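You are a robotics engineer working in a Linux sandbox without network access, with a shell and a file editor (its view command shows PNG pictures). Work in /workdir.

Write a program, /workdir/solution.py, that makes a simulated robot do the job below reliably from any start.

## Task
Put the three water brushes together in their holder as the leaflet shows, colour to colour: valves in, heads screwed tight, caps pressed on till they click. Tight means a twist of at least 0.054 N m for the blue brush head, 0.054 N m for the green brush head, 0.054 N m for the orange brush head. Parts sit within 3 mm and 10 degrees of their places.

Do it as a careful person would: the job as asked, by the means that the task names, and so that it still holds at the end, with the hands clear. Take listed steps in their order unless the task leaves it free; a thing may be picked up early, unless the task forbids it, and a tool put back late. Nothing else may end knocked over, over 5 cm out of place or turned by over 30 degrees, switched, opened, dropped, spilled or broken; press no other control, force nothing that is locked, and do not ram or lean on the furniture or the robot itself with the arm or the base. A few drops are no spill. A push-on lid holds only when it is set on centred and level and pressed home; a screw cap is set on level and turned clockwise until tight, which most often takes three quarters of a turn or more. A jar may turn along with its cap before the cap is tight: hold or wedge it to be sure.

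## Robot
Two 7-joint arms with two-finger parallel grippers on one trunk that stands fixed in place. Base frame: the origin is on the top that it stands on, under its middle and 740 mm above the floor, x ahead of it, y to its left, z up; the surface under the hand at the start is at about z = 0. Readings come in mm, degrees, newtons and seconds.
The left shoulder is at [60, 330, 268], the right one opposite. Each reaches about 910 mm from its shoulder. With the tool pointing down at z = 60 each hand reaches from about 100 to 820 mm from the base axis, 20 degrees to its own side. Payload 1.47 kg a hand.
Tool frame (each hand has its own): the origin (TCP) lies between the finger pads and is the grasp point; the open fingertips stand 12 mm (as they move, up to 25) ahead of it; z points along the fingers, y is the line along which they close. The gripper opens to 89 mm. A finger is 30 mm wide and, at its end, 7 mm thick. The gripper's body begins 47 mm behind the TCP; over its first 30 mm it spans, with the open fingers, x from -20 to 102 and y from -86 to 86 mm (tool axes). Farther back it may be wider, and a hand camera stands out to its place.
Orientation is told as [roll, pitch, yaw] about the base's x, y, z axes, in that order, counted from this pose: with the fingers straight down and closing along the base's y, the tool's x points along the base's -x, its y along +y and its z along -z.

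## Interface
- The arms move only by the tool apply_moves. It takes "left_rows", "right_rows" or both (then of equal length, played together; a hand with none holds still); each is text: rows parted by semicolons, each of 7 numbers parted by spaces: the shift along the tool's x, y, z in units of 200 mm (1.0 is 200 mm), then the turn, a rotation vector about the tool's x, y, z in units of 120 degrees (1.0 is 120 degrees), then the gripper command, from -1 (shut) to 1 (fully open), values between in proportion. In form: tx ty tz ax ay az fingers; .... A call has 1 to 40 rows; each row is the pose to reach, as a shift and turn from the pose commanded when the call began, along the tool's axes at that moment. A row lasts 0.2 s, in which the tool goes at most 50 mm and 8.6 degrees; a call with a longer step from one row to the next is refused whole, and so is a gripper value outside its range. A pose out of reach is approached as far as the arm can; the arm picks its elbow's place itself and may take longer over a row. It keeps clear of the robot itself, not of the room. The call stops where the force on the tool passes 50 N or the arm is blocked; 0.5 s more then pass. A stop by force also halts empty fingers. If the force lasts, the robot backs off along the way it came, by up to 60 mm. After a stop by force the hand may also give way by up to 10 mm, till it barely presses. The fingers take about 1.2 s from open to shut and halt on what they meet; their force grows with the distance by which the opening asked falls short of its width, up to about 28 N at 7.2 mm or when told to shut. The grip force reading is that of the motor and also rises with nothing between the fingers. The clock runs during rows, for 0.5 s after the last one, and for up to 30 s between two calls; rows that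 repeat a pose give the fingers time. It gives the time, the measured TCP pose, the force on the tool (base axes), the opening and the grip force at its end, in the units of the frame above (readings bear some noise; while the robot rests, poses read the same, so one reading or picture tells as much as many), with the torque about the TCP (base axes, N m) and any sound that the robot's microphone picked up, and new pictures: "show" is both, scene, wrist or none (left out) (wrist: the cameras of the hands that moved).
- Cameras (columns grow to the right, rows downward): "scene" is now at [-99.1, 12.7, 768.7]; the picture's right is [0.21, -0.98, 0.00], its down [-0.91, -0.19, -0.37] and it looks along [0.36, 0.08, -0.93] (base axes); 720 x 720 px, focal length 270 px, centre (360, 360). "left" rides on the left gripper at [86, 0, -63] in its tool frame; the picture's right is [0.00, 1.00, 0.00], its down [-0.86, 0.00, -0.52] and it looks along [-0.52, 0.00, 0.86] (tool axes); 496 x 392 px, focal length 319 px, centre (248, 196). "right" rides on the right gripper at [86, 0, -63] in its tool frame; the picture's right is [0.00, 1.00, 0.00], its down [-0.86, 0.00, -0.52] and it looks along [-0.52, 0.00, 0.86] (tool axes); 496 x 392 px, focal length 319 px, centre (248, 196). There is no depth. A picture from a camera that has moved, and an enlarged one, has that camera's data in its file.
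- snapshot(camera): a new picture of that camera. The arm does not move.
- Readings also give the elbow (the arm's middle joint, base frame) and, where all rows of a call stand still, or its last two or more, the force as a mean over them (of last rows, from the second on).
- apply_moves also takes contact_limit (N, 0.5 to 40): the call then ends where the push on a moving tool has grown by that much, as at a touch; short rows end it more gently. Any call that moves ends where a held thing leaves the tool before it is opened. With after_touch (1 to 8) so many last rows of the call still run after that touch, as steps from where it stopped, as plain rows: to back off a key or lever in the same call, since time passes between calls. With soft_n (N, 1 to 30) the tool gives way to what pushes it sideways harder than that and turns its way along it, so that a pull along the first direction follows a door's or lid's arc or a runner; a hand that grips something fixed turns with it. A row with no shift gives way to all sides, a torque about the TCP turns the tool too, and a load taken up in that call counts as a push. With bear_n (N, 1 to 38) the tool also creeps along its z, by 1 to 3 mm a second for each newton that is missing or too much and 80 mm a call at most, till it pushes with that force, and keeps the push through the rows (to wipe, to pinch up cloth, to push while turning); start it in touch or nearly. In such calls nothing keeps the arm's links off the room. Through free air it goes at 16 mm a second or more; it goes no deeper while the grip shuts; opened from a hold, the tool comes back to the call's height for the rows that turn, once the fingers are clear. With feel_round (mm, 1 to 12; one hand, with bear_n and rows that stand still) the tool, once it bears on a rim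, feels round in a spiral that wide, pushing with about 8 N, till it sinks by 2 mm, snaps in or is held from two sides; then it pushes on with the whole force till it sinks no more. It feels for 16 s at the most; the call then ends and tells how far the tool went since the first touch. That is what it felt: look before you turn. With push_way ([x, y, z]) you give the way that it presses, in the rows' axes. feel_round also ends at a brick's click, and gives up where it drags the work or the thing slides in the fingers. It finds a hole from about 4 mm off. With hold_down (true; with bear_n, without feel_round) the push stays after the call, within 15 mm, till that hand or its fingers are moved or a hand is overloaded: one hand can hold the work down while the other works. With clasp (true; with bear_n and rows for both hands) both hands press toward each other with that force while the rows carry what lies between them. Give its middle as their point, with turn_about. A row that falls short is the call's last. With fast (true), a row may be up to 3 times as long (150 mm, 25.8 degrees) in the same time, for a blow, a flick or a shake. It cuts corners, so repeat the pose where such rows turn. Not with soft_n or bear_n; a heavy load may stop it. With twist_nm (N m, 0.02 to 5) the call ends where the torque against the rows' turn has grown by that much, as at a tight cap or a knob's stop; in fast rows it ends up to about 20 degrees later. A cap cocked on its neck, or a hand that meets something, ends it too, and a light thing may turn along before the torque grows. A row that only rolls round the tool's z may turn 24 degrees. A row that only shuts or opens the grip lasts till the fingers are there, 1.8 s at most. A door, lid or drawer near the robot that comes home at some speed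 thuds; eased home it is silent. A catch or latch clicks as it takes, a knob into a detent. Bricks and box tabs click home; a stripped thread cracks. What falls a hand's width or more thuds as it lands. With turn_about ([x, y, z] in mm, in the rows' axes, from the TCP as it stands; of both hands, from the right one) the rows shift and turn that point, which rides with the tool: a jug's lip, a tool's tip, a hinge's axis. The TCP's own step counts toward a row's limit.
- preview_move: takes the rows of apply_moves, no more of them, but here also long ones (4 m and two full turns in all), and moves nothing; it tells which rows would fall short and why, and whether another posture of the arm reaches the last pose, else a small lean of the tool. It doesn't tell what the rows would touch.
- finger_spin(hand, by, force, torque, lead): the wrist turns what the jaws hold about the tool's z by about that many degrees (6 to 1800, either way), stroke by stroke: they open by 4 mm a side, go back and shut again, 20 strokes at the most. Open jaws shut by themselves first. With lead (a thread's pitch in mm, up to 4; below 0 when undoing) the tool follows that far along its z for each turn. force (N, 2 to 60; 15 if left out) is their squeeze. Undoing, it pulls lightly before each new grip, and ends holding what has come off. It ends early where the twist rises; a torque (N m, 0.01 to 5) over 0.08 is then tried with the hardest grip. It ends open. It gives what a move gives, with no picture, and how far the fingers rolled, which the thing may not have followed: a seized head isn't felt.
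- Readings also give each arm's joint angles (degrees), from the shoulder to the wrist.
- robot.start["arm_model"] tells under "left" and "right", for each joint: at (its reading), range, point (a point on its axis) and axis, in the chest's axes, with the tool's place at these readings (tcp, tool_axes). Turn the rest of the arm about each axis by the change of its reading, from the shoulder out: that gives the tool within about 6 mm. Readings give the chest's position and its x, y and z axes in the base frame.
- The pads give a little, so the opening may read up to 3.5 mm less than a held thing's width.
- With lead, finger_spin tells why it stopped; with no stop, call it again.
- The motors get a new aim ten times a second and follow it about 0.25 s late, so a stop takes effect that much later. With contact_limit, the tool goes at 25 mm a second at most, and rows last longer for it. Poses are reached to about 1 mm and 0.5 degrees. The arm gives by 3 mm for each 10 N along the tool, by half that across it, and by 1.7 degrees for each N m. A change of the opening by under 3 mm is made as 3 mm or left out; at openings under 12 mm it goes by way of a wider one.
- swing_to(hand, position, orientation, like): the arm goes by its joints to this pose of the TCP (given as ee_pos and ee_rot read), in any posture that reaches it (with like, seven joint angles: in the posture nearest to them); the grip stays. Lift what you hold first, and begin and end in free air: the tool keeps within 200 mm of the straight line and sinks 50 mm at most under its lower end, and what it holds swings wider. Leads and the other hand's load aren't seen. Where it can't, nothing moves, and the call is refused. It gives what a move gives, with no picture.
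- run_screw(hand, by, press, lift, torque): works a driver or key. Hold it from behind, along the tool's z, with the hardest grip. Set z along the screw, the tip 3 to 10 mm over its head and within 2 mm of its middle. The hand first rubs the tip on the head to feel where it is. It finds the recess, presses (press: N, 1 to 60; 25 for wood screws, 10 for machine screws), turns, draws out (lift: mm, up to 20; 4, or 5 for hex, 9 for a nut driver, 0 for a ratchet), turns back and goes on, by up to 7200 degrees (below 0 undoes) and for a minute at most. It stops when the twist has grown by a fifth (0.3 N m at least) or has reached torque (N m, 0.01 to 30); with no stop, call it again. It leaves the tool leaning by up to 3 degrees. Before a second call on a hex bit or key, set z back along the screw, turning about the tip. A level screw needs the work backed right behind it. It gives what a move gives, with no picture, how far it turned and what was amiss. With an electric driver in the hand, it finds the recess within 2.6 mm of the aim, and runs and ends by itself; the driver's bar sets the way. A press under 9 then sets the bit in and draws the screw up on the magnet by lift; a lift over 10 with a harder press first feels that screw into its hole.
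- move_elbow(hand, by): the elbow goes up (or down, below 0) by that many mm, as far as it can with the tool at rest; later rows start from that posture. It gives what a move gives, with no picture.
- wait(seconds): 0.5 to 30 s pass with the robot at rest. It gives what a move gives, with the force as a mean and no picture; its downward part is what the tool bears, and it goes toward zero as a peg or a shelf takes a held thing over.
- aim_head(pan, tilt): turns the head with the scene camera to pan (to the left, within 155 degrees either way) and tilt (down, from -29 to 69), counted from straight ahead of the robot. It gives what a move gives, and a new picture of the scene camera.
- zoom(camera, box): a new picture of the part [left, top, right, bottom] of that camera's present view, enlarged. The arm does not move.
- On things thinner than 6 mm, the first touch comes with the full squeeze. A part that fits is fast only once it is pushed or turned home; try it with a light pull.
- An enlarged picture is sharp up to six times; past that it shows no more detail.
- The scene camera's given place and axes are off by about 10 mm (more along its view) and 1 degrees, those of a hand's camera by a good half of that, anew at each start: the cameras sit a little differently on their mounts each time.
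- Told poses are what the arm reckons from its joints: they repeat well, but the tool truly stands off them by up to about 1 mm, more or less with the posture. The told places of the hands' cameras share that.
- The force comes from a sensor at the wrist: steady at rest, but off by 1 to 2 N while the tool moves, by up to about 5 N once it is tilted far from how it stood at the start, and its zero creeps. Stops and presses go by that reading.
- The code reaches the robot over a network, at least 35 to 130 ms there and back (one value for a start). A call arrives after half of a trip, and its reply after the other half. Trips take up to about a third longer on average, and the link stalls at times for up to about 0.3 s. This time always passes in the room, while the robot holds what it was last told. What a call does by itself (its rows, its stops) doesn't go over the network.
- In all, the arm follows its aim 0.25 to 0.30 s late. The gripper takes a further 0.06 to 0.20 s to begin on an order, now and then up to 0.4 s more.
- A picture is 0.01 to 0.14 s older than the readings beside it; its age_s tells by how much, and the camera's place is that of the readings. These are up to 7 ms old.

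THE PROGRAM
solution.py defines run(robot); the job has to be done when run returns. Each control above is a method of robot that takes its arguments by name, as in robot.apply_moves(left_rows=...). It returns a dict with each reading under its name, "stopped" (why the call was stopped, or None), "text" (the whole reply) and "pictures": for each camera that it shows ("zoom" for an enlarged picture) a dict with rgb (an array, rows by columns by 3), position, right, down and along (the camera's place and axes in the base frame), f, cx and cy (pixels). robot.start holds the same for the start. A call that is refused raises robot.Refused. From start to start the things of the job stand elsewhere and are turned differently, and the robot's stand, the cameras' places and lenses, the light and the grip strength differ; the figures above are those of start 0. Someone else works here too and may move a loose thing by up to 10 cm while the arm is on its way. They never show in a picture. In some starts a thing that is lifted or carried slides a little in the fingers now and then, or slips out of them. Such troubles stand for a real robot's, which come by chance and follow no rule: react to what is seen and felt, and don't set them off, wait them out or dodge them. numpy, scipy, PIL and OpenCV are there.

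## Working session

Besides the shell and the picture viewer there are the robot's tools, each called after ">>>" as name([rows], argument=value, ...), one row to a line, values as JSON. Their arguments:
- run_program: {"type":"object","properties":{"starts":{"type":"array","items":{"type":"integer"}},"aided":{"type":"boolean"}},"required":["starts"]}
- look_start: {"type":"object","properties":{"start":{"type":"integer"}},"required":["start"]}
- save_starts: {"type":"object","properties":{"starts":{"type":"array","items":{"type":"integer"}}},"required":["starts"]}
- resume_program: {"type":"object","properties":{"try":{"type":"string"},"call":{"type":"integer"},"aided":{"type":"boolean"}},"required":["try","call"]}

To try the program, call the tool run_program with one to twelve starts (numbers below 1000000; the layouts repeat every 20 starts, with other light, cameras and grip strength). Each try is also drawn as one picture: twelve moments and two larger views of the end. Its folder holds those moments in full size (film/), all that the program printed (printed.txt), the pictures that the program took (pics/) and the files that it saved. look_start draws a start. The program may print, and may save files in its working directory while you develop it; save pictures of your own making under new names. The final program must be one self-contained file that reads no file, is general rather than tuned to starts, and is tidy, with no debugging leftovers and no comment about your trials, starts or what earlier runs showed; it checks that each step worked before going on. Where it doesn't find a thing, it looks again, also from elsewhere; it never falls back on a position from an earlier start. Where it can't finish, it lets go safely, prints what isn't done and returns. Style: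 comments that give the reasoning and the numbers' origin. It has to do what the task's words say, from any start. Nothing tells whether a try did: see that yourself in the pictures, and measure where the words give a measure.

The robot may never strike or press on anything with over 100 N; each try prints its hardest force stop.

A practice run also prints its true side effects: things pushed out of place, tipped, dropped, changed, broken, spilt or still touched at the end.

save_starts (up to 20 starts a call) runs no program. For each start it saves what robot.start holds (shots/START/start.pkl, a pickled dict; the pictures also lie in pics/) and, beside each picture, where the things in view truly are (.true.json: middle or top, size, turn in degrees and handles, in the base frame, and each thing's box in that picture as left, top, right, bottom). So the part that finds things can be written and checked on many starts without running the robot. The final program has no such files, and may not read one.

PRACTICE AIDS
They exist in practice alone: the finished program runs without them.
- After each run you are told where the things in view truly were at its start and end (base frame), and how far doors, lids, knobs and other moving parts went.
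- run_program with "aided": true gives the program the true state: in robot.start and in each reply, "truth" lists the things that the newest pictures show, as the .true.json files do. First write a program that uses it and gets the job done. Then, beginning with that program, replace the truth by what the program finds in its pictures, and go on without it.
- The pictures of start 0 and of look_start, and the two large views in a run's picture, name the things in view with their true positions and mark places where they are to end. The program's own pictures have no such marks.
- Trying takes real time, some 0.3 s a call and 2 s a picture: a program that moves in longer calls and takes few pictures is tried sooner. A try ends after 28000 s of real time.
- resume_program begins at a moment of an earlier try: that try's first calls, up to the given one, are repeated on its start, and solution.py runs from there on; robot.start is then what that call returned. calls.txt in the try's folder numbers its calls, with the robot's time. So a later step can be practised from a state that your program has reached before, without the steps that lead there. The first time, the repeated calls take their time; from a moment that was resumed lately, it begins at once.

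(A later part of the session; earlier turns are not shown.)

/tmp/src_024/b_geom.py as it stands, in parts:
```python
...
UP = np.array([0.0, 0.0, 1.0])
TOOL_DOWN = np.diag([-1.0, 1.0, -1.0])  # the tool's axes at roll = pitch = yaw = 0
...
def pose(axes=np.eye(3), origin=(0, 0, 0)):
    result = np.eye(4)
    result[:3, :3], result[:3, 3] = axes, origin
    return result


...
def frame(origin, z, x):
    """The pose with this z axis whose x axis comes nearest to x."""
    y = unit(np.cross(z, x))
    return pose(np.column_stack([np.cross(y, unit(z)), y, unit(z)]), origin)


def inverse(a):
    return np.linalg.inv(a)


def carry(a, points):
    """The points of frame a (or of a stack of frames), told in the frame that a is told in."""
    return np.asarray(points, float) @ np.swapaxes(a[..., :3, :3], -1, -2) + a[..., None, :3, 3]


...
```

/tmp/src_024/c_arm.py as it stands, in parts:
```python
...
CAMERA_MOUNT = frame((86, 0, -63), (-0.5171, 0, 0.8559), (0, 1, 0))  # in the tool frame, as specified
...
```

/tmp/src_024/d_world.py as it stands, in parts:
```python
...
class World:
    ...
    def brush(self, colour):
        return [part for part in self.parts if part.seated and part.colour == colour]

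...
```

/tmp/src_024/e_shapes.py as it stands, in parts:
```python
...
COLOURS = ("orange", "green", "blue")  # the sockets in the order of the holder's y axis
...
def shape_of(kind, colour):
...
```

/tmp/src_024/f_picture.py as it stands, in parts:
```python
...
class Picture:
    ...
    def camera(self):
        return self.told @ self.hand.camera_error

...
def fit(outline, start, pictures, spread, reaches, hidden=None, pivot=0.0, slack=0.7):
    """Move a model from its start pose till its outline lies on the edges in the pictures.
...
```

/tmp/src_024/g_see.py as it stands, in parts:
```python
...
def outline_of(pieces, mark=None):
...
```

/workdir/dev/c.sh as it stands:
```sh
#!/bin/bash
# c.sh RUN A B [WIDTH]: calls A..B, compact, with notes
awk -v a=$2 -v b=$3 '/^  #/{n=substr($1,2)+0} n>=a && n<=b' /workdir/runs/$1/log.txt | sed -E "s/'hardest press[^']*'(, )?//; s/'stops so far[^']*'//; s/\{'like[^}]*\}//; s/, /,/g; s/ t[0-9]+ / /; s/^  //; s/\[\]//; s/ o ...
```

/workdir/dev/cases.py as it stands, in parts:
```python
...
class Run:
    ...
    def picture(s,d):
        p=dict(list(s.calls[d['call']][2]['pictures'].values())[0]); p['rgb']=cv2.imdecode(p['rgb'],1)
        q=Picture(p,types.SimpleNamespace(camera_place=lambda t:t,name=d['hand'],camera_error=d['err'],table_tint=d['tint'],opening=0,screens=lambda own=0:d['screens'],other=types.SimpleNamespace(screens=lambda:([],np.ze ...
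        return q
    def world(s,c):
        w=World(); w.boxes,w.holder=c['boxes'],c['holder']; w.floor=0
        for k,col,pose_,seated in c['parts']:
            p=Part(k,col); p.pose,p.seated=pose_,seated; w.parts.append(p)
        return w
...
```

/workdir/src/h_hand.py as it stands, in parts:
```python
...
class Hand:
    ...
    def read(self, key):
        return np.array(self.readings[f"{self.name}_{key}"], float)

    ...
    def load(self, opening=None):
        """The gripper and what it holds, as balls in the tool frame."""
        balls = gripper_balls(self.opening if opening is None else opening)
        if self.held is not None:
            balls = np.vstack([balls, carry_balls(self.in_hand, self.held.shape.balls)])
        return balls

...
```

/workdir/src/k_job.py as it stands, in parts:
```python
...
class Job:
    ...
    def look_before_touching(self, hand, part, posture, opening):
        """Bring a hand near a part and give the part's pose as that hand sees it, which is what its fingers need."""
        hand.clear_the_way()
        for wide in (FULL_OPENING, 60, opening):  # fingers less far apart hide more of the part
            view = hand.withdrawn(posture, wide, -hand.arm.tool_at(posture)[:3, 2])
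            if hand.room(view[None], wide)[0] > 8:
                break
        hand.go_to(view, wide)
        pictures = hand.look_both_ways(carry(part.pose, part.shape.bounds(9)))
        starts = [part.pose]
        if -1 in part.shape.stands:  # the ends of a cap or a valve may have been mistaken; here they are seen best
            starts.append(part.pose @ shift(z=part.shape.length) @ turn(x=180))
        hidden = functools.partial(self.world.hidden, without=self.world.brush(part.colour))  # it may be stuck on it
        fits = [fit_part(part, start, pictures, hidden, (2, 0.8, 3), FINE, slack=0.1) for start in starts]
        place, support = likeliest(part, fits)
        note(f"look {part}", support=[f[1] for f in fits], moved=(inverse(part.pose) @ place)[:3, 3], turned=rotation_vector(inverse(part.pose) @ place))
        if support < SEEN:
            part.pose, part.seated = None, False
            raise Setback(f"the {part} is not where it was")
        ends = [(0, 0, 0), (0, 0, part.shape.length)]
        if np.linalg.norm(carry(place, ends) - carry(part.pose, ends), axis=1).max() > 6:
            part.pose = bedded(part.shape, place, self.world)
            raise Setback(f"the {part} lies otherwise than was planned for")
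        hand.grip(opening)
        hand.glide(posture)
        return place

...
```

View /workdir/pics/m.png

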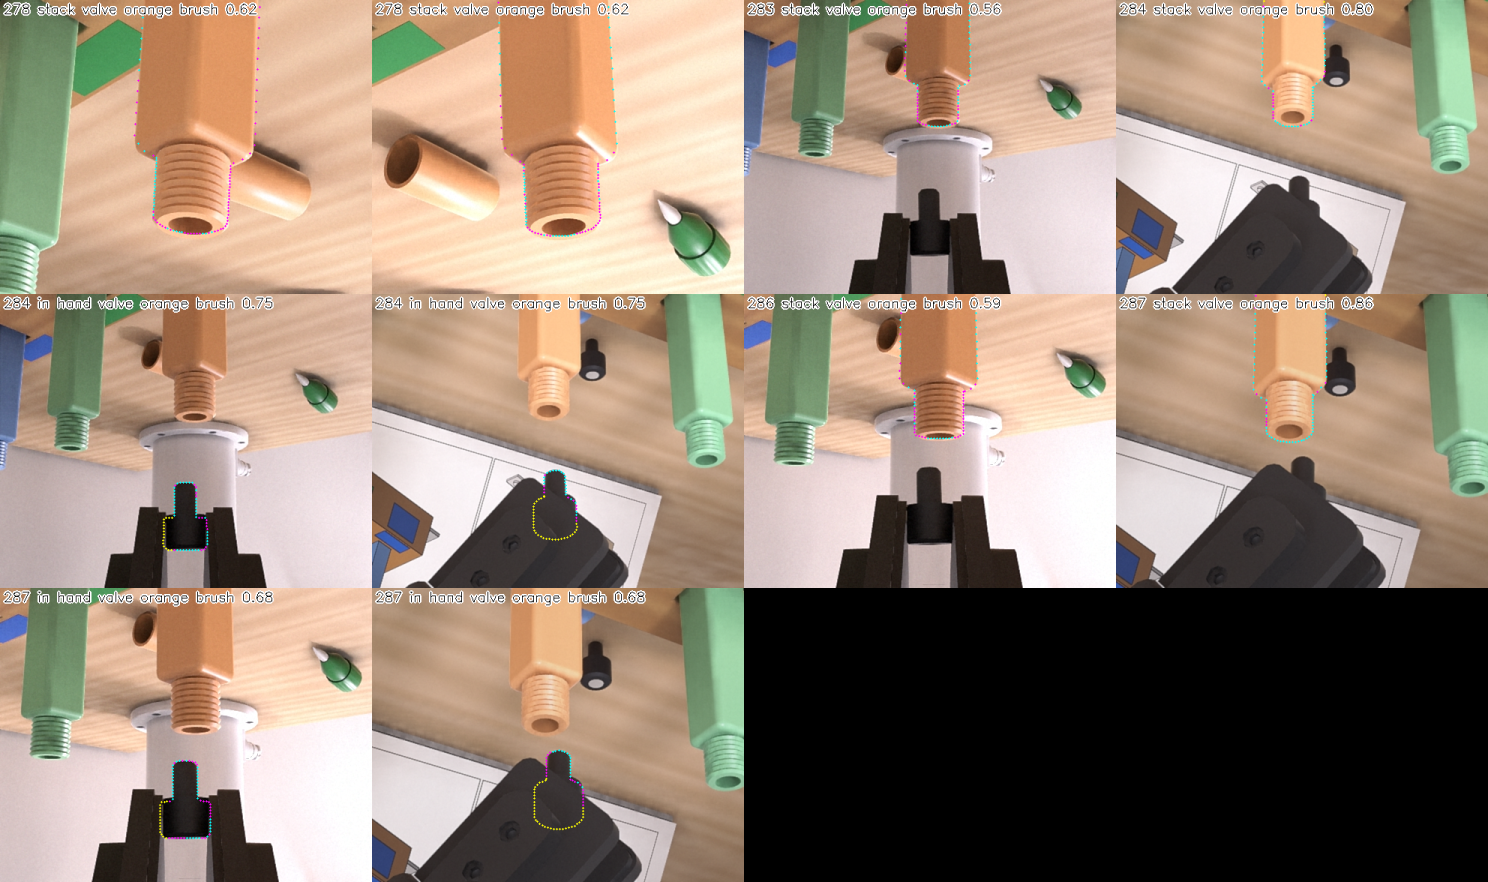

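```bash
cd /workdir; export OMP_NUM_THREADS=1; cat > dev/t31.py <<'EOF'
import sys
sys.argv[0]='x'
exec(open('/workdir/dev/cases.py').read())
def tool_of(r,h): return pose(Rotation.from_euler("xyz",r[h+'_ee_rot'],degrees=True).as_matrix()@TOOL_DOWN,r[h+'_ee_pos'])
for name in sys.argv[1:]:
    run=Run(name); out=[]; last=None
    for k,c in enumerate(run.cases):
        if c['what'].startswith('stack') and c['fits'][-1]['spread'][0]==0.3: st=c
        if c['what'].startswith('in hand'): ih=c
        if c['what'].startswith('peck'):
            if not np.any(c['kw']['offset']):
                kind=[x for x in ('barrel','valve','head','cap') if x in c['what']][0]; sh=shape_of(kind,'blue')
                f=ih['fits'][-1] if len(ih['fits'])==1 else max(ih['fits'],key=lambda f:f['support']); h=f['pics'][0]['hand']
                inh=inverse(f['pics'][0]['told']@inverse(CAMERA_MOUNT))@f['place']
                mouth=carry(st['fits'][-1]['place'],[sh.mouth])[0]
                t=tool_of(run.calls[c['call']-1][2],h)
                out.append([kind[0],np.linalg.norm((t@inh)[:2,3]-mouth[:2]),0])
            out[-1][2]+=1
    print(name,' '.join(f'{a}{b:.1f}/{n}' for a,b,n in out))
EOF
python dev/t31.py 024_start20 024_start21 024_start22 024_start27 024_start28 024_start29
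```

```text
024_start20 b0.3/1 b0.4/1 b0.5/1 v0.3/1 v0.6/1 v0.3/1 h0.2/1 h0.8/2 h0.1/2 c0.3/1 c0.3/1 c0.5/1
024_start21 b0.8/3 b0.5/1 b0.5/1 v0.1/1 v0.7/1 v0.4/1 h0.2/1 h0.5/1 h1.3/1 c0.4/1 c0.3/1 c0.2/19 c1.1/19 c0.5/1
024_start22 b0.8/1 b0.6/1 b0.6/1 v0.3/1 v0.5/1 v0.5/1 h0.6/8 h0.5/1 h0.4/3 c0.5/1 c0.4/1 c0.1/1
024_start27 b0.3/1 b0.4/1 b0.1/1 v0.4/1 v0.7/1 v0.5/1 h0.6/2 h0.2/1 h0.5/3 c0.2/1 c0.3/1 c0.3/1
024_start28 b0.8/3 b0.2/1 b0.7/1 v0.4/1 v0.4/1 v0.4/1 h0.4/16 h0.0/1 h0.4/1 h0.4/1 c0.2/1 c0.7/1 c0.1/1
024_start29 b0.5/1 b0.3/8 b0.5/2 v0.5/19 v1.4/8 v1.0/1 v0.6/1 v0.6/7 h0.5/1 h0.2/1 h1.3/2 c0.6/1 c0.5/1 c0.5/1
```

```bash
cd /workdir; export OMP_NUM_THREADS=1; cat > dev/t30.py <<'EOF'
import sys,pickle,numpy as np
run,a,b=sys.argv[1],int(sys.argv[2]),int(sys.argv[3]); pat=sys.argv[4].split(','); st=int(sys.argv[5]) if len(sys.argv)>5 else 1
f=open(f'runs/{run}/calls.pkl','rb'); n=-1
while True:
    try: c=pickle.load(f)
    except Exception: break
    n+=1
    if n<a or (n-a)%st: continue
    if n>b: break
    if isinstance(c[2],dict):
        ts=[t for t in (c[2].get('truth') or []) if any(p in t['name'] for p in pat) and t['centre'][2]>40]
        print(n,c[0][:4],' '.join('%s(%d,%d,%d)t%d'%(t['name'].split()[-1][0],*t['centre'],t['tilt']) for t in ts),end=' | ')
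EOF
grep -n "peck .* cap\|^\* stack .* cap\|^\* in hand .* cap" runs/024_start21/log.txt | awk -F'[ =]' '{print}' | sed -E 's/offset=//; s/heard=//; s/support=//; s/, /,/g' | tail -62 | cut -c1-120 | awk '/peck/{printf "%s ", $NF=="" ? $(NF-1) : $NF; next} {print}'; grep -n "peck blue cap" -B1 runs/024_start21/log.txt | grep '#' | sed -n '1p;20p;39p' | cut -c1-150
```

```text
978:* in hand orange cap n=2 0.56 moved=[-0.11,0.21,-0.37] turned=[0.14,0.0,-0.0]
height=-0.57 1039:* stack green cap by=left 0.57 moved=[-1.24,-0.31,1.01] turned=[0.37,0.14,2.1]
1046:* stack green cap by=left 0.74 moved=[0.04,0.1,-0.24] turned=[0.01,-0.0,0.04]
1048:* stack green cap by=right 0.77 moved=[0.73,-0.87,-1.12] turned=[-0.18,0.15,-1.27]
1049:* in hand green cap n=2 0.75 moved=[-0.71,0.43,0.08] turned=[0.04,0.68,-0.0]
1052:* stack green cap by=left 0.76 moved=[0.14,0.04,-0.09] turned=[0.01,0.01,0.08]
1054:* stack green cap by=right 0.62 moved=[1.63,-1.92,-1.79] turned=[0.39,-0.74,0.55]
1055:* in hand green cap n=2 0.63 moved=[0.51,-0.03,-0.02] turned=[-0.14,-0.26,-0.0]
height=1.18 1174:* stack blue cap by=left 0.48 moved=[-1.46,-0.09,0.31] turned=[-0.3,0.22,1.73]
1178:* stack blue cap by=left 0.64 moved=[0.05,-0.03,-0.13] turned=[0.0,0.02,0.03]
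1180:* stack blue cap by=right 0.83 moved=[-0.19,-0.9,-1.33] turned=[0.28,-0.22,-1.31]
1181:* in hand blue cap n=2 0.73 moved=[1.71,-0.19,-0.56] turned=[0.5,0.56,-0.02]
1184:* stack blue cap by=left 0.51 moved=[0.22,-0.15,-0.02] turned=[-0.02,-0.03,-0.02]
1186:* stack blue cap by=right 0.7 moved=[0.12,-1.68,-1.87] turned=[0.69,-0.93,-0.27]
1187:* in hand blue cap n=2 0.6 moved=[0.8,-0.09,0.78] turned=[0.26,-0.04,-0.02]
height=6.74 height=6.74 height=6.74 height=6.64 height=6.94 height=6.74 height=6.44 height=6.74 height=7.04 height=7.04 height=7.14 height=6.84 height=6.64 height=6.64 height=6.84 height=6.54 height=6.94 height=6.74 height=6.94 1247:* stack blue cap by=left 0.49 moved=[-0.59,0.42,0.17] turned=[0.04,0.06,0.0]
1249:* stack blue cap by=right 0.66 moved=[0.17,-1.83,-2.35] turned=[0.69,-1.51,2.94]
1250:* in hand blue cap n=2 0.63 moved=[0.07,-0.08,0.15] turned=[0.04,-0.0,-0.02]
height=6.62 height=6.82 height=6.62 height=6.62 height=6.62 height=6.92 height=6.52 height=6.72 height=6.72 height=7.02 height=6.72 height=7.02 height=6.72 height=6.62 height=6.92 height=7.02 height=6.72 height=7.12 height=7.02 1310:* stack blue cap by=left 0.23 moved=[0.31,-0.1,0.1] turned=[0.0,-0.0,0.0]
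1312:* stack blue cap by=right 0.33 moved=[0.44,-0.18,3.77] turned=[-0.86,0.65,-0.61]
1313:* in hand blue cap n=1 0.52 moved=[-0.0,0.08,-1.7] turned=[-0.08,-0.0,0.0]
height=5.22 1189-  #1005 t1862 apply_ l [324.7, 165.4, 130.2] [2.3, -75.3, -122.4] F [-0.7, -1.0, 1.2] Tz 0.0 w 19.6 q [52, 33, -61, 135, 63, 113, 8] {'contact_li
1252-  #1046 t1917 apply_ l [324.6, 165.6, 130.1] [3.8, -75.2, -123.6] F [-0.5, -1.0, 0.8] Tz 0.0 w 19.6 q [49, 30, -58, 135, 62, 110, 9] {'contact_li
1315-  #1087 t1972 apply_ l [324.8, 166.5, 130.4] [3.4, -75.0, -123.2] F [-0.4, -0.9, 0.8] Tz -0.01 w 19.6 q [46, 27, -55, 136, 61, 108, 10] {'contact
```

```bash
cd /workdir; export OMP_NUM_THREADS=1; python dev/t30.py 024_start21 1001 1007 blue; echo; python dev/t30.py 024_start21 1041 1047 blue; echo;  python dev/t30.py 024_start21 1083 1100 blue; echo; dev/c.sh 024_start21 1087 1110 170 | grep -v swing; python dev/cases.py 024_start21 '(stack|in hand) blue cap' 1000 1090 | cut -c1-200
```

```text
1001 appl b(315,148,56)t0 h(315,148,120)t0 c(314,149,163)t1 | 1002 zoom b(315,148,56)t0 h(315,148,120)t0 c(314,149,163)t1 | 1003 zoom b(315,148,56)t0 h(315,148,120)t0 c(314,149,163)t1 | 1004 appl b(315,148,56)t0 h(315,148,120)t0 c(315,148,157)t1 | 1005 appl b(315,148,55)t0 h(315,148,120)t0 c(315,148,139)t1 | 1006 appl b(315,148,57)t1 h(315,149,121)t1 c(315,149,140)t1 | 1007 appl b(315,148,56)t1 h(316,149,120)t1 c(316,149,139)t1 | 
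1041 appl b(316,148,56)t2 h(318,148,120)t2 c(317,148,139)t1 | 1042 appl b(314,148,56)t0 h(314,148,120)t0 c(315,148,162)t1 | 1043 zoom b(314,148,56)t0 h(314,148,120)t0 c(315,148,162)t1 | 1044 zoom b(314,148,56)t0 h(314,148,120)t0 c(315,148,162)t1 | 1045 appl b(314,148,56)t0 h(314,148,120)t0 c(314,149,157)t1 | 1046 appl b(315,148,56)t0 h(315,148,120)t0 c(314,148,139)t1 | 1047 appl b(315,149,57)t1 h(315,150,121)t1 c(314,150,140)t1 | 
1083 appl b(314,148,78)t1 h(313,148,142)t1 c(313,149,161)t1 | 1084 zoom b(314,148,78)t1 h(313,148,142)t1 c(313,149,161)t1 | 1085 zoom b(314,148,78)t1 h(313,148,142)t1 c(313,149,161)t1 | 1086 appl b(315,148,75)t1 h(314,149,139)t1 c(314,149,159)t1 | 1087 appl b(315,148,56)t0 h(315,148,120)t0 c(314,149,139)t1 | 1088 swin b(314,148,56)t1 h(313,148,120)t1 c(313,149,139)t1 | 1089 appl b(315,148,56)t0 h(315,148,120)t0 c(315,148,134)t0 | 1090 appl b(315,148,56)t0 h(315,148,120)t0 c(315,148,134)t0 | 1091 swin b(315,148,56)t0 h(315,148,120)t0 c(315,148,134)t0 | 1092 swin b(315,148,56)t0 h(315,148,120)t0 c(315,148,134)t0 | 1093 appl b(315,148,56)t0 h(315,148,120)t0 c(315,148,134)t0 | 1094 swin b(315,148,56)t0 h(315,148,120)t0 c(315,148,134)t0 | 1095 swin b(315,148,56)t0 h(315,148,120)t0 c(315,148,134)t0 | 1096 appl b(315,148,56)t0 h(315,148,120)t0 c(315,148,134)t0 | 1097 zoom b(315,148,56)t0 h(315,148,120)t0 c(315,148,134)t0 | 1098 appl b(315,148,56)t0 h(315,148,120)t0 c(315,148,134)t0 | 1099 zoom b(315,148,56)t0 h(315,148,120)t0 c(315,148,134)t0 | 1100 appl b(315,148,56)t0 h(315,148,120)t0 c(315,148,134)t0 | 
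#1087 apply_ l [324.8,166.5,130.4] [3.4,-75.0,-123.2] F [-0.4,-0.9,0.8] Tz -0.01 w 19.6 q [46,27,-55,136,61,108,10] {'contact_limit': 4.5} row 18 (left hand): the force o
* peck blue cap offset=[0.0,0.0] height=5.22 heard=
#1089 apply_ l [323.5,166.6,130.3] [3.3,-75.0,-123.1] F [-0.6,-0.8,-0.2] Tz -0.02 w 29.9 q [46,27,-55,136,61,108,10] 
#1090 apply_ l [349.4,213.0,144.8] [3.3,-75.0,-123.1] F [-0.8,-0.8,-0.1] Tz 0.02 w 29.9 q [38,31,-55,129,56,114,10] 
#1093 apply_ r [309.8,-340.1,479.7] [0.0,-0.2,-180.0] F [-0.6,0.7,1.0] Tz -0.01 w 0.0 q [-2,-34,0,105,0,110,-2] 
#1096 apply_ r [337.3,135.5,234.2] [0.0,-0.3,-119.9] F [-0.6,0.6,1.1] Tz -0.01 w 0.0 q [58,14,1,99,0,68,-1] 
#1097 zoom right
#1098 apply_ r [293.8,161.3,233.7] [0.0,-0.2,-119.9] F [-0.5,0.5,1.2] Tz 0.0 w 0.0 q [62,14,3,98,-1,68,5] 
#1099 zoom right
#1100 apply_ r [315.7,148.6,234.0] [0.0,-0.2,-119.9] F [-0.4,0.4,1.4] Tz 0.0 w 0.0 q [60,14,2,99,-1,68,2] 
* seated blue cap height=0.55 support=0.75 off=[-0.64,0.43] tilt=0.43
#1101 apply_ r [314.9,149.1,186.0] [0.0,-0.3,-119.9] F [-0.5,1.0,1.0] Tz -0.01 w 0.0 q [59,16,3,104,-1,61,2] 
#1102 apply_ r [315.4,148.8,180.7] [0.0,0.0,-119.9] F [-0.6,0.6,2.1] Tz -0.01 w 0.0 q [59,16,3,104,-1,60,2] {'contact_limit': 4} row 11 (right hand): the force on the too
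#1103 apply_ r [314.8,148.7,180.4] [0.0,0.1,-119.9] F [-0.6,0.6,4.3] Tz -0.02 w 0.0 q [59,16,3,104,-1,59,2] 
#1104 apply_ r [315.3,149.1,180.2] [0.0,0.2,-119.9] F [-0.8,0.5,6.7] Tz -0.01 w 0.0 q [59,16,3,105,-1,59,2] 
#1105 apply_ r [315.5,149.3,180.0] [0.0,0.3,-119.9] F [-0.5,0.5,8.2] Tz -0.01 w 0.0 q [59,16,3,105,-1,59,2] 
#1106 apply_ r [315.5,149.3,179.8] [0.0,0.5,-119.9] F [-0.8,0.3,10.8] Tz -0.01 w 0.0 q [59,16,3,105,-1,59,2] 
#1107 apply_ r [315.6,149.5,179.7] [0.0,0.5,-119.9] F [-0.7,0.2,11.9] Tz -0.02 w 0.0 q [59,16,3,105,-1,59,2] 
#1108 apply_ r [315.0,149.0,179.6] [0.0,0.7,-119.9] F [-0.6,0.5,14.9] Tz -0.01 w 0.0 q [59,16,3,105,-1,58,2] 
#1109 apply_ r [315.7,149.5,179.4] [0.0,0.8,-119.9] F [-0.5,0.2,16.9] Tz -0.01 w 0.0 q [59,16,3,105,-1,58,2] 
#1110 apply_ r [315.0,148.2,178.5] [0.0,0.8,-119.9] F [-0.8,0.2,17.8] Tz -0.01 w 0.0 q [59,16,3,106,-1,58,2] ['heard: snap']
* press push=16.8 heard=snap steps=8
14
```

View /workdir/pics/m.png

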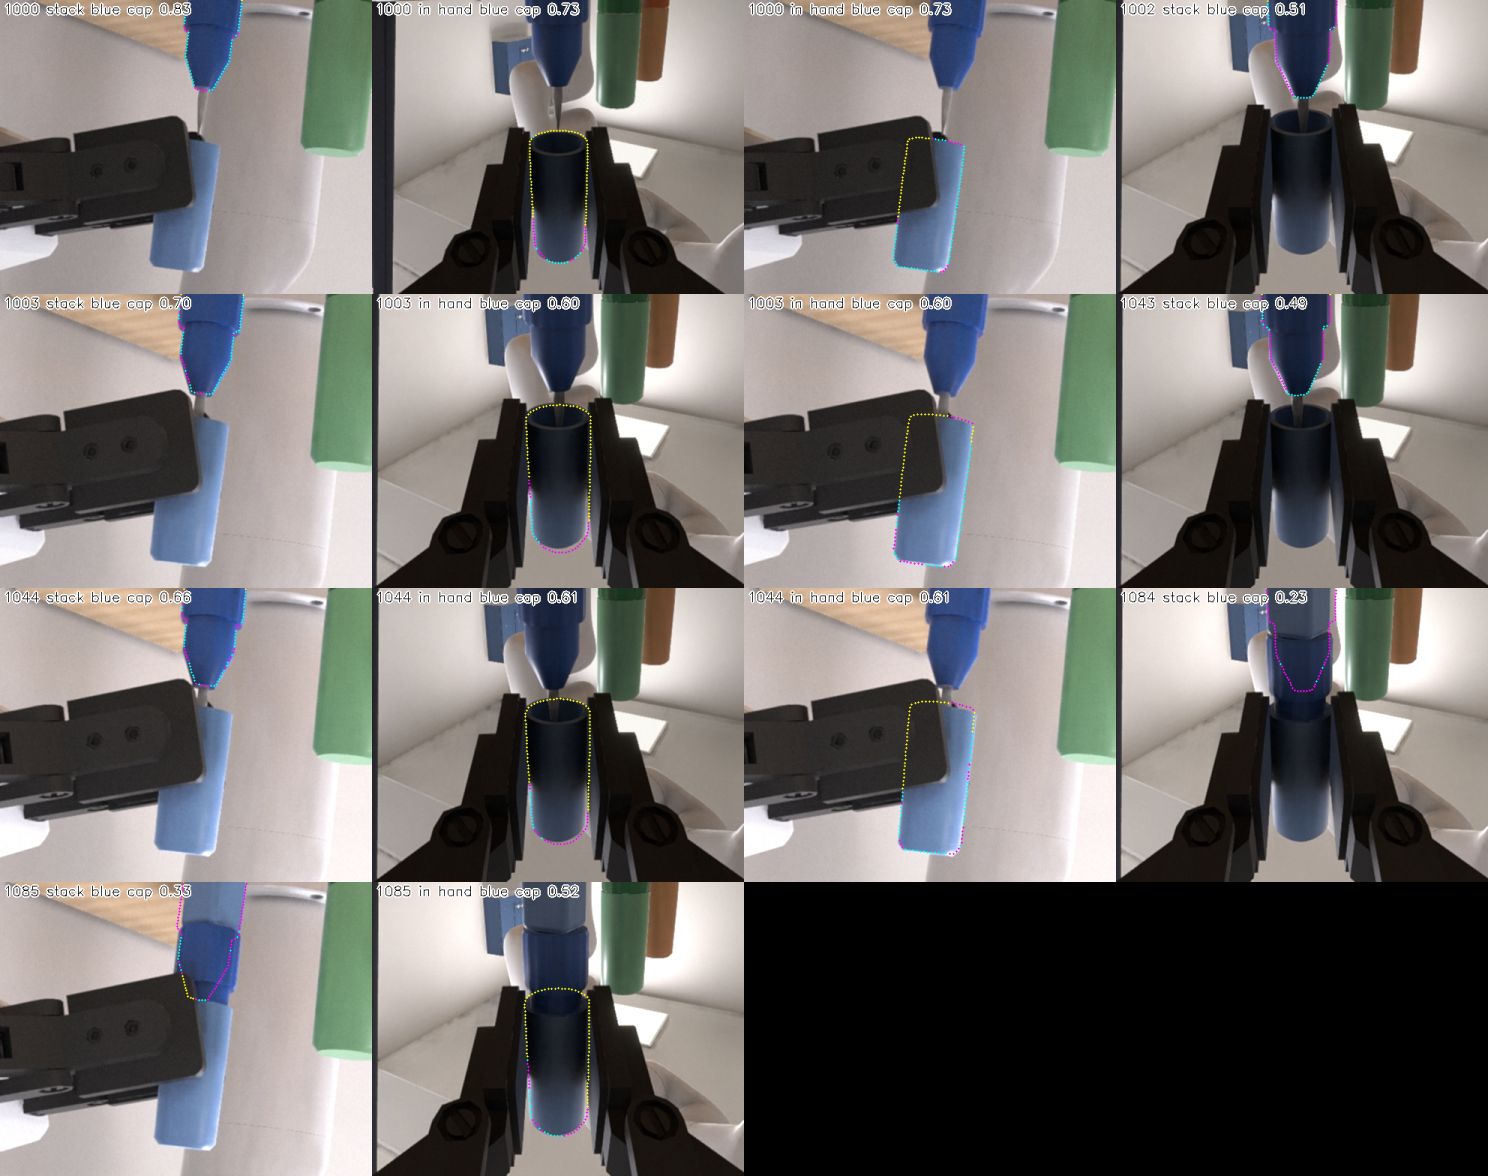

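```bash
cd /workdir; sed -n '/^def outline_of/,$p' src/f_picture.py
```

```text
(no output)
```

```bash
cd /workdir; grep -n "^def \|^class " src/f_picture.py src/g_see.py; sed -n '95,250p' src/f_picture.py
```

```text
src/f_picture.py:14:def tint(rgb):
src/f_picture.py:19:def ramp(value, low, high):
src/f_picture.py:23:def disc(radius):
src/f_picture.py:27:class Picture:
src/f_picture.py:113:def silhouette(pieces, place, picture):
src/f_picture.py:137:class Sighting:
src/f_picture.py:160:def varied(place, change, pivot=0.0):
src/f_picture.py:165:def least_misses(misses, sure, change, spread):
src/f_picture.py:178:def fit(outline, start, pictures, spread, reaches, hidden=None, pivot=0.0, slack=0.7):
src/f_picture.py:202:def calibrate(hand, pictures, landmarks=(), hidden=None):
src/g_see.py:13:def outline_of(pieces, mark=None):
src/g_see.py:22:class PlanView:
src/g_see.py:44:def best_match(pieces, maps, yaws):
src/g_see.py:64:def find_fixture(pieces, height, pictures, world, yaws):
src/g_see.py:74:def add_holder(world, place):
src/g_see.py:82:def add_board(world, place, pictures):
src/g_see.py:94:def map_table(world, pictures):
src/g_see.py:105:def map_clutter(world):
src/g_see.py:117:def resting_poses(shape, foot, yaws):
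src/g_see.py:125:class Search:
src/g_see.py:155:def fit_part(part, start, pictures, hidden, spread, reaches, slack=0.7):
src/g_see.py:163:def likeliest(part, fits):
src/g_see.py:168:def best_pose(part, foot, yaw, pictures, world, slack=0.7):
src/g_see.py:177:def bedded(shape, place, world):
        ending += 0.1 * smoothed(like, width, 0)  # an edge against a like colour counts a little
        # Shadows and shading have soft edges; taking off the slope at a coarser scale leaves the sharp ones.
        raw, fine = along(self.root), max(0.7, pitch)
        change = 3 * fine * np.linalg.norm(smoothed(raw, fine, 1) - 0.8 * smoothed(raw, fine + 2.5, 1), axis=-1)
        score = (ending + 0.08) ** 0.6 * ramp(change, 0.05, 1.5) ** 0.6 * (np.abs(steps) <= reach)
        # The outline moves as a whole, so the edges near its best common slide are preferred.
        slides = np.reshape(np.meshgrid(*[np.linspace(-reach, reach, 21)] * 2), (2, -1))
        spread = ndimage.maximum_filter1d(score, 1 + 2 * int(max(1, reach / 8) / pitch), axis=1)
        index = np.clip(np.round((normals @ slides - steps[0]) / pitch).astype(int), 0, len(steps) - 1)
        merit = np.take_along_axis(spread, index, 1).sum(0) * (1 - 0.05 * (slides ** 2).sum(0) / reach ** 2)
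        score /= 1 + ((steps - (normals @ slides[:, merit.argmax()])[:, None]) / max(1.5, reach / 3)) ** 2
        near = np.abs(steps - steps[score.argmax(1), None]) <= max(1, pitch)
        rows, best = np.arange(len(pixels)), np.clip((change * near).argmax(1), 1, len(steps) - 2)
        a, b, c = (change[rows, best + k] for k in (-1, 0, 1))
        offsets = steps[best] + pitch * np.clip((a - c) / (2 * (a - 2 * b + c) - 1e-9), -1, 1)
        return offsets, ramp(ending[rows, best], -0.15, 0.25) * ramp(b, 0.08, 0.4)


def silhouette(pieces, place, picture):
    """Points along the outline of a body of convex pieces, with the outward normals in the picture."""
    hulls, result = [], []
    for _, corners in pieces:
        pixels = picture.project(carry(place, corners)).astype(np.float32)
        order = cv2.convexHull(pixels, returnPoints=False)[:, 0]
        hulls.append((corners[np.r_[order, order[0]]], pixels[np.r_[order, order[0]]]))
    for index, (corners, pixels) in enumerate(hulls):
        sides = np.diff(pixels, axis=0) + 1e-6
        run = np.r_[0, np.cumsum(np.linalg.norm(sides, axis=1))]
        count = int(np.clip(run[-1] / 4, 12, 110))
        at = (np.arange(count) + 0.5) * run[-1] / count
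        points = np.column_stack([np.interp(at, run, c) for c in corners.T])
        normals = unit(sides[np.searchsorted(run, at) - 1, ::-1] * (1, -1))
        beyond = picture.project(carry(place, points)) + 1.5 * normals
        free = np.ones(count, bool)
        for other, (_, hull) in enumerate(hulls):
            if other != index:
                outward = np.diff(hull, axis=0)[:, ::-1] * (1, -1)
                free &= (((beyond[:, None] - hull[:-1]) * outward).sum(-1) > 0).any(1)
        result.append((pieces[index][0], points[free], normals[free]))
    return result


class Sighting:
    """The edges that one picture shows near a model's outline, within a reach in mm."""

    def __init__(self, outline, place, picture, reach, hidden=None):
        self.picture = picture
        self.scale = picture.focal / max(np.linalg.norm(place[:3, 3] - picture.camera[:3, 3]), 100)
        self.noise = max(0.6, reach * self.scale / 4)
        pieces = outline(place, picture)
        colours = np.concatenate([[colour] * len(points) for colour, points, _ in pieces])
        points, normals = (np.vstack([piece[k] for piece in pieces]) for k in (1, 2))
        pixels = picture.project(carry(place, points))
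        keep = picture.inside(pixels)
        if hidden is not None:
            keep &= ~hidden(carry(place, points), picture)
        self.points, self.pixels, self.normals, self.sure = points[keep], pixels[keep], normals[keep], np.zeros(0)
        if keep.any():
            offsets, self.sure = picture.edges(self.pixels, self.normals, max(2.0, reach * self.scale), colours[keep])
            self.pixels += offsets[:, None] * self.normals

    def misses(self, place):
        return ((self.picture.project(carry(place, self.points)) - self.pixels) * self.normals).sum(1) / self.noise


def varied(place, change, pivot=0.0):
    """A pose shifted along its own axes and turned about a point on its z axis."""
    return place @ shift(*change[:3]) @ shift(z=pivot) @ turn(*change[3:]) @ shift(z=-pivot)


def least_misses(misses, sure, change, spread):
    """One robust Gauss-Newton step that also keeps the change within its spread; with the misses left."""
    now = misses(change)
    slopes = np.column_stack([(misses(change + 0.01 * e) - now) / 0.01 for e in np.eye(len(change))])
    step, stiffness = np.zeros(len(change)), np.asarray(spread, float) ** -2
    for _ in range(8):
        # Neighbouring edge points err together, so six of them count as one measurement.
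        weights = sure / (1 + (now + slopes @ step) ** 2) / 6
        step = -np.linalg.solve(slopes.T @ (weights[:, None] * slopes) + np.diag(stiffness),
                                slopes.T @ (weights * now) + stiffness * change)
    return change + step, now + slopes @ step


def fit(outline, start, pictures, spread, reaches, hidden=None, pivot=0.0, slack=0.7):
    """Move a model from its start pose till its outline lies on the edges in the pictures.

    outline(pose, picture) lists (colour, points, normals); spread says how far (mm along, degrees about the
    model's axes) the start may be off; each reach (mm) is one round of searching for the edges. Each
    picture may slide by about slack mm, as the arm truly stands off its told pose by up to 1 mm.
    Gives the pose, and the share of the outline that lies on an edge.
    """
    def places(c):
        place = varied(start, c[:6], pivot)
        return [shift(*p.told[:3, :2] @ slide) @ place for p, slide in zip(pictures, c[6:].reshape(-1, 2))]

    change, support = np.zeros(6 + 2 * len(pictures)), 0.0
    for reach in reaches:
        seen = [Sighting(outline, place, picture, reach, hidden) for place, picture in zip(places(change), pictures)]
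        sure = np.concatenate([[]] + [s.sure for s in seen])
        if len(sure) < 8:
            return start, 0.0
        change, left = least_misses(lambda c: np.concatenate([s.misses(p) for s, p in zip(seen, places(c))]),
                                    sure, change, np.r_[spread, np.full(2 * len(pictures), slack)])
        support = np.mean(sure / (1 + (left / 1.5) ** 4))
    return varied(start, change[:6], pivot), support


def calibrate(hand, pictures, landmarks=(), hidden=None):
    """Find how the camera sits on its mount.

    The open fingers, whose place in the tool frame is known, fix it for things near the hand. Landmarks
    (outline, pose) that must stand still between the pictures fix its aim for things farther off.
    """
    y, tip = pictures[0].opening / 2, fingertip(pictures[0].opening)
    # The edges that stand against the background: the pad's end, its two long sides, the end's near side.
    edges = [((10, y, tip - 0.56), (-10, y, tip - 0.56), 12), ((-14.8, y, tip - 6), (-14.8, y, tip - 22), 12),
             ((16.1, y + 6.46, tip - 17), (16.1, y + 6.46, tip - 5), 12),
             ((15.1, y + 6, tip - 1.19), (15.1, y + 3, tip - 1.19), 3)]
    lines = [(np.linspace(a, b, n) * (1, side, 1), side) for a, b, n in edges for side in (-1, 1)]

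    def fingers(place, picture):
        ways = [side * unit(np.diff(picture.project(p[:2]), axis=0)[0]) for p, side in lines]
        normals = [np.tile((-way[1], way[0]), (len(p), 1)) for way, (p, _) in zip(ways, lines)]
        return [("finger", np.vstack([p for p, _ in lines]), np.vstack(normals))]

    # The fingers stand still in all pictures, while the background averages out.
    still = copy.copy(pictures[0])
    still.rgb, still.told = np.mean([p.rgb for p in pictures], 0), CAMERA_MOUNT
    still.root = np.sqrt(still.rgb)
    still.__dict__.pop("likeness", None)
    if not landmarks:  # a camera that sits far off would fit one finger only, so all its places are tried coarsely
        _, points, normals = fingers(None, still)[0]
        offsets = (np.indices((17, 17, 33)).reshape(3, -1).T - (8, 8, 16)) * 2.0
        pixels = still.project(points - offsets[:, None] @ still.camera[:3, :3].T)
        inner, outer = (still.sample(still.likeness["finger"], pixels + k * normals) for k in (-4, 4))
        hand.camera_error = hand.camera_error @ shift(*offsets[(inner - outer).sum(1).argmax()])
    models = [(fingers, np.eye(4), [still], None)] + [(*mark, pictures, hidden) for mark in landmarks]
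    change = np.zeros(6 * len(models))
    change[:6] = np.r_[hand.camera_error[:3, 3], rotation_vector(hand.camera_error)]

    def places(c):
        hand.camera_error = varied(np.eye(4), c[:6])
        return [np.eye(4)] + [varied(place, c[6 * k + 6:6 * k + 12]) for k, (_, place) in enumerate(landmarks)]

    def misses(c):
        return np.concatenate([s.misses(place) for place, some in zip(places(c), seen) for s in some])

    # The mount is specified to about 5 mm and half a degree; landmarks stand level on the table.
    spread = (5, 5, 8, 0.5, 0.5, 0.5) + (5, 5, 1, 0.1, 0.1, 2) * len(landmarks)
    for reach in (4, 3, 2, 1.5, 1, 0.6) if landmarks else (5, 3, 1.5, 0.8, 0.6):
        seen = [[Sighting(outline, place, p, reach if outline is not fingers or not landmarks else 0.6, hide)
                 for p in shown] for place, (outline, _, shown, hide) in zip(places(change), models)]
        sure = np.concatenate([s.sure * (4 if s.picture is still else 1) for some in seen for s in some])
        change, _ = least_misses(misses, sure, change, spread)
    return places(change)[1:]
```

```bash
cd /workdir; export OMP_NUM_THREADS=1; cat > dev/t32.py <<'EOF'
import sys
sys.argv[0]='x'
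exec(open('/workdir/dev/cases.py').read())
for name in sys.argv[1:]:
    run=Run(name); out=[]
    for k,c in enumerate(run.cases):
        if c['what'].startswith('stack') and c['fits'][-1]['spread'][0]==0.3: st=c
        if c['what'].startswith('peck'):
            if not np.any(c['kw']['offset']):
                kind=[x for x in ('barrel','valve','head','cap') if x in c['what']][0]; sh=shape_of(kind,'blue'); col=[x for x in COLOURS if x in c['what']][0]
                f=st['fits'][-1]; w=run.world(st); p=run.picture(f['pics'][0]); base=f['start']
                view=frame((0,0,0),UP,carry(inverse(base),[p.camera[:3,3]])[0])
                pieces=[(n,carry(view.T,cs)) for n,cs in f['model']['pieces']]
                sp=list(f['spread']); sp[1]=1.5
                pl,su=fit(outline_of(pieces),base@view,[p],sp,f['reaches'],functools.partial(w.hidden,without=w.brush(col)),f['pivot'],f['slack'])
                d=carry(inverse(f['place']@view)@pl,[sh.mouth])[0]-sh.mouth
                out.append([kind[0],d[1],su-f['support'],0])
            out[-1][3]+=1
    print(name,' '.join(f'{a}{b:+.1f}({s:+.2f})/{n}' for a,b,s,n in out))
EOF
for r in 20 21 22 27 28 29; do python dev/t32.py 024_start$r & done; wait
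```

```text
024_start27 b-0.1(+0.00)/1 b-0.0(-0.00)/1 b-0.0(-0.00)/1 v+0.0(-0.00)/1 v-0.0(-0.02)/1 v-0.0(-0.01)/1 h-0.0(+0.01)/2 h+0.0(+0.01)/1 h-0.0(-0.00)/3 c+0.0(-0.00)/1 c-0.0(+0.00)/1 c-0.0(-0.02)/1
024_start22 b+0.0(+0.00)/1 b-0.0(+0.00)/1 b+0.0(-0.00)/1 v-0.0(-0.00)/1 v-0.0(-0.01)/1 v-0.0(-0.00)/1 h+0.0(+0.00)/8 h-0.0(+0.00)/1 h-0.0(-0.00)/3 c-0.0(+0.00)/1 c+0.0(+0.01)/1 c+0.0(+0.00)/1
024_start20 b-0.0(-0.01)/1 b+0.0(+0.00)/1 b-0.1(+0.02)/1 v-0.0(-0.00)/1 v+0.0(-0.00)/1 v-0.0(-0.00)/1 h-0.0(-0.00)/1 h-0.0(-0.00)/2 h+0.0(+0.00)/2 c+0.0(+0.00)/1 c-0.0(-0.00)/1 c-0.0(+0.01)/1
024_start28 b-0.0(-0.00)/3 b-0.0(-0.00)/1 b+0.0(+0.00)/1 v-0.2(+0.15)/1 v+0.0(+0.01)/1 v+0.0(+0.01)/1 h-0.0(+0.00)/16 h-0.0(+0.00)/1 h-0.0(+0.00)/1 h-0.0(+0.00)/1 c+0.0(+0.00)/1 c-0.0(-0.00)/1 c+0.1(-0.03)/1
024_start21 b+0.0(+0.00)/3 b+0.0(+0.00)/1 b-0.0(+0.00)/1 v+0.1(-0.00)/1 v-0.0(-0.03)/1 v+0.0(+0.01)/1 h-0.0(-0.01)/1 h-0.0(+0.01)/1 h-0.0(-0.00)/1 c+0.0(+0.00)/1 c-0.0(-0.00)/1 c-0.0(-0.00)/19 c+0.2(-0.09)/19 c-0.2(+0.00)/1
024_start29 b+0.0(+0.00)/1 b+0.0(+0.01)/8 b-0.0(+0.00)/2 v-0.2(+0.00)/19 v-0.1(+0.02)/8 v-0.0(+0.02)/1 v+0.0(-0.01)/1 v+0.0(-0.00)/7 h-0.0(-0.00)/1 h-0.0(-0.00)/1 h+0.2(+0.09)/2 c+0.0(+0.00)/1 c+0.1(+0.02)/1 c-0.0(+0.04)/1
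```

```bash
cd /workdir; cat dev/st.py; dev/c.sh 024_start21 116 128 170; echo; dev/c.sh 024_start20 655 662 170; echo;  dev/c.sh 024_start20 752 759 170
```

```text
exec(open('/workdir/dev/data.py').read())
def states(run,d=None):
    out=[]; path=f'/tmp/replay/{run}/states.pkl' if os.path.exists(f'/tmp/replay/{run}/states.pkl') else f'/workdir/runs/{run}/states.pkl'
    with open(path,'rb') as f:
        while True:
            try: out.append(pickle.load(f))
            except Exception: break
    start=pickle.load(open(f'/workdir/runs/{run}/calls.pkl','rb'))[2]
    for p in start['pictures'].values(): p['rgb']=cv2.imdecode(p['rgb'],1)
    for s in out: s['start']=start
    return out
def restore(s):
    rd,world,H=rig(s['start']); rd.update(s['readings']); world.__dict__.update(s['world'])
    for k,c,P,seated,fails in s['parts']:
        p=Part(k,c); p.pose,p.seated,p.failures=P,seated,fails; world.parts.append(p)
    for n,held,ih in s['hands']:
        H[n].held=None if held is None else world.parts[held]; H[n].in_hand=ih; H[n].aim=H[n].tool
    return world,H
def plan_picture(world,centre,r=150,size=450):
    g=np.linspace(r,-r,size); X,Y=np.meshgrid(centre[0]+g,centre[1]+g,indexing='ij'); P=np.dstack([X,Y,np.full_like(X,8)])
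    return np.dstack([(world.fixed_distance(P)<0)*120+60,(world.part_distance(P)<0)*190+60,np.full_like(X,60)]).astype(np.uint8)
#116 apply_ l [420.5,215.6,34.6] [0.0,15.1,31.8] F [-0.4,0.3,0.0] Tz 0.0 w 26.8 q [6,11,7,138,14,42,-147] {'contact_limit': 5} 
#117 apply_ l [421.1,215.7,28.3] [0.0,15.1,31.8] F [-0.3,0.6,0.3] Tz 0.01 w 26.8 q [6,12,7,138,14,41,-147] {'contact_limit': 5} 
#118 apply_ l [421.1,215.7,28.3] [0.0,15.1,31.8] F [-0.3,0.5,0.3] Tz 0.01 w 14.7 q [6,12,7,138,14,41,-147] 
#119 apply_ l [420.7,216.2,83.6] [0.0,15.1,31.8] F [-0.5,0.5,0.1] Tz 0.01 w 14.7 q [6,4,6,137,13,50,-145] 
* aside orange barrel at=[130.0,198.25,7.5] axis=[-0.0,-1.0,0.0]
#120 swing_ l [238.6,80.3,146.0] [9.2,-7.7,143.3] F [-0.5,0.5,-0.2] Tz 0.0 w 14.7 q [10,-26,37,150,29,61,-10] 
#121 swing_ l [129.9,138.3,83.1] [0.1,15.2,-90.0] F [-0.4,0.8,0.0] Tz -0.04 w 14.7 q [14,-56,67,164,45,72,126] 
#122 apply_ l [129.6,138.2,42.8] [0.0,14.9,-90.1] F [-1.0,0.5,-0.1] Tz -0.05 w 14.7 q [17,-37,68,167,40,53,135] 
#123 apply_ l [130.2,138.8,28.4] [0.0,14.9,-90.1] F [-0.7,0.7,0.1] Tz -0.04 w 14.7 q [21,-26,62,169,29,43,143] {'contact_limit': 4} row 15 (left hand): the force on the t
#124 apply_ l [130.2,138.8,28.4] [0.0,14.9,-90.1] F [-0.5,0.4,-0.1] Tz -0.04 w 25.3 q [21,-26,62,169,29,43,143] 
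Setback: the arm would come too near to something
#125 apply_ l [130.6,138.5,48.3] [0.1,14.8,-90.1] F [-0.4,0.7,0.1] Tz -0.03 w 25.3 q [25,-32,58,168,30,50,142] 
#126 swing_ l [266.7,104.5,262.4] [-5.8,-1.1,-142.2] F [-0.5,0.5,0.2] Tz -0.01 w 25.3 q [12,-33,29,136,15,80,70] 
#127 swing_ l [310.1,340.7,480.4] [0.0,0.2,179.9] F [-0.5,0.5,0.1] Tz -0.01 w 25.3 q [-2,-35,0,105,0,109,-2] 
#128 swing_ r [457.9,-224.8,372.1] [5.0,10.6,-160.0] F [0.1,-0.5,0.6] Tz 0.01 w 88.9 q [14,-22,2,118,-4,73,-2] 

#655 zoom left
* stack green head by=left support=0.72 moved=[-0.45,-0.22,-2.14] turned=[0.27,0.26,-1.58]
* in hand green head n=2 support=0.5 moved=[0.35,0.15,0.1] turned=[0.48,-1.69,0.06]
#656 apply_ r [260.6,108.3,128.9] [1.8,-50.4,-81.7] F [-0.8,0.4,-0.5] Tz 0.05 w 20.5 q [56,54,35,66,-39,118,-10] 
#657 apply_ r [261.0,109.3,118.7] [1.8,-50.4,-81.7] F [-0.8,0.3,0.2] Tz 0.05 w 20.5 q [56,55,35,66,-39,117,-9] {'contact_limit': 4.5} row 12 (right hand): the force on th
* peck green head offset=[0.0,0.0] height=12.89 heard=
#658 apply_ r [261.2,109.3,120.8] [1.8,-50.4,-81.7] F [-0.6,0.4,-1.0] Tz 0.03 w 20.5 q [56,54,35,66,-39,117,-9] 
#659 apply_ r [260.8,110.4,110.9] [1.6,-50.4,-81.6] F [-1.3,0.4,0.5] Tz 0.03 w 20.5 q [56,55,34,66,-39,116,-9] {'contact_limit': 4.5} row 11 (right hand): the force on th
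* peck green head offset=[0.7,0.0] height=5.09 heard=
* NOWAY left [[23.0,-7.0,-7.0,118.0,28.0,88.0,-28.0],[-2.0,-17.0,-0.0,66.0,-0.0,131.0,-2.0]] [19.0,-29.0] ['persist','mount','set_in','park']
#660 apply_ r [260.8,108.9,110.7] [1.6,-50.4,-81.6] F [-0.6,0.3,-0.4] Tz 0.04 w 30.4 q [56,55,34,67,-39,116,-9] 
Setback: the arm would come too near to something
* NOWAY left [[23.0,-7.0,-7.0,118.0,28.0,88.0,-28.0],[-2.0,-17.0,-0.0,66.0,-0.0,131.0,-2.0]] [23.0,-25.0] ['from_above','go_to','clear_the_way','park']
#661 apply_ r [261.4,109.3,190.6] [1.6,-50.3,-81.5] F [-0.8,0.1,-0.9] Tz 0.05 w 30.4 q [57,50,34,62,-38,125,-13] 
* NOWAY right [[57.0,50.0,34.0,62.0,-38.0,125.0,-13.0],[-2.0,-35.0,-0.0,105.0,-0.0,110.0,-2.0]] [21.0,113.0] ['from_above','go_to','clear_the_way','park']
#662 swing_ l [310.2,340.4,569.7] [0.3,0.1,-180.0] F [0.6,-0.6,0.0] Tz -0.02 w 88.9 q [-2,-23,-1,78,0,124,-2] 

#752 swing_ r [356.4,92.4,296.1] [-0.7,-16.8,150.6] F [0.5,-0.5,-1.2] Tz -0.03 w 88.9 q [44,9,4,96,16,79,74] 
#753 zoom left
* stack blue head by=left support=0.73 moved=[-0.07,-0.02,0.17] turned=[0.0,0.01,-0.24]
#754 zoom right
* stack blue head by=right support=0.74 moved=[0.45,1.12,0.91] turned=[-0.26,-0.13,-4.15]
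* in hand blue head n=2 support=0.6 moved=[0.04,-0.21,0.84] turned=[-0.19,-1.62,0.01]
#755 apply_ l [274.4,164.3,137.4] [-0.2,-61.3,-120.1] F [0.3,-0.8,-0.1] Tz -0.21 w 20.5 q [-58,-8,56,152,52,86,24] 
#756 zoom left
* stack blue head by=left support=0.66 moved=[-0.14,0.06,0.2] turned=[0.02,0.03,-0.17]
#757 zoom right
* stack blue head by=right support=0.86 moved=[0.61,1.01,-0.91] turned=[-0.08,0.05,-4.05]
* in hand blue head n=2 support=0.52 moved=[4.14,0.59,1.08] turned=[0.66,-8.16,0.08]
Setback: the arm would come too near to something
#758 apply_ l [274.1,164.3,164.7] [-0.2,-61.3,-120.1] F [0.1,-0.6,-0.1] Tz -0.18 w 20.5 q [-57,-15,53,151,53,93,25] 
* aside blue head at=[457.24,-175.0,9.96] axis=[-0.99,0.0,-0.14]
#759 swing_ r [309.7,-340.3,480.1] [-0.1,0.2,-179.9] F [0.4,-0.4,-1.9] Tz -0.02 w 88.9 q [-2,-35,0,105,0,109,-2] 
```

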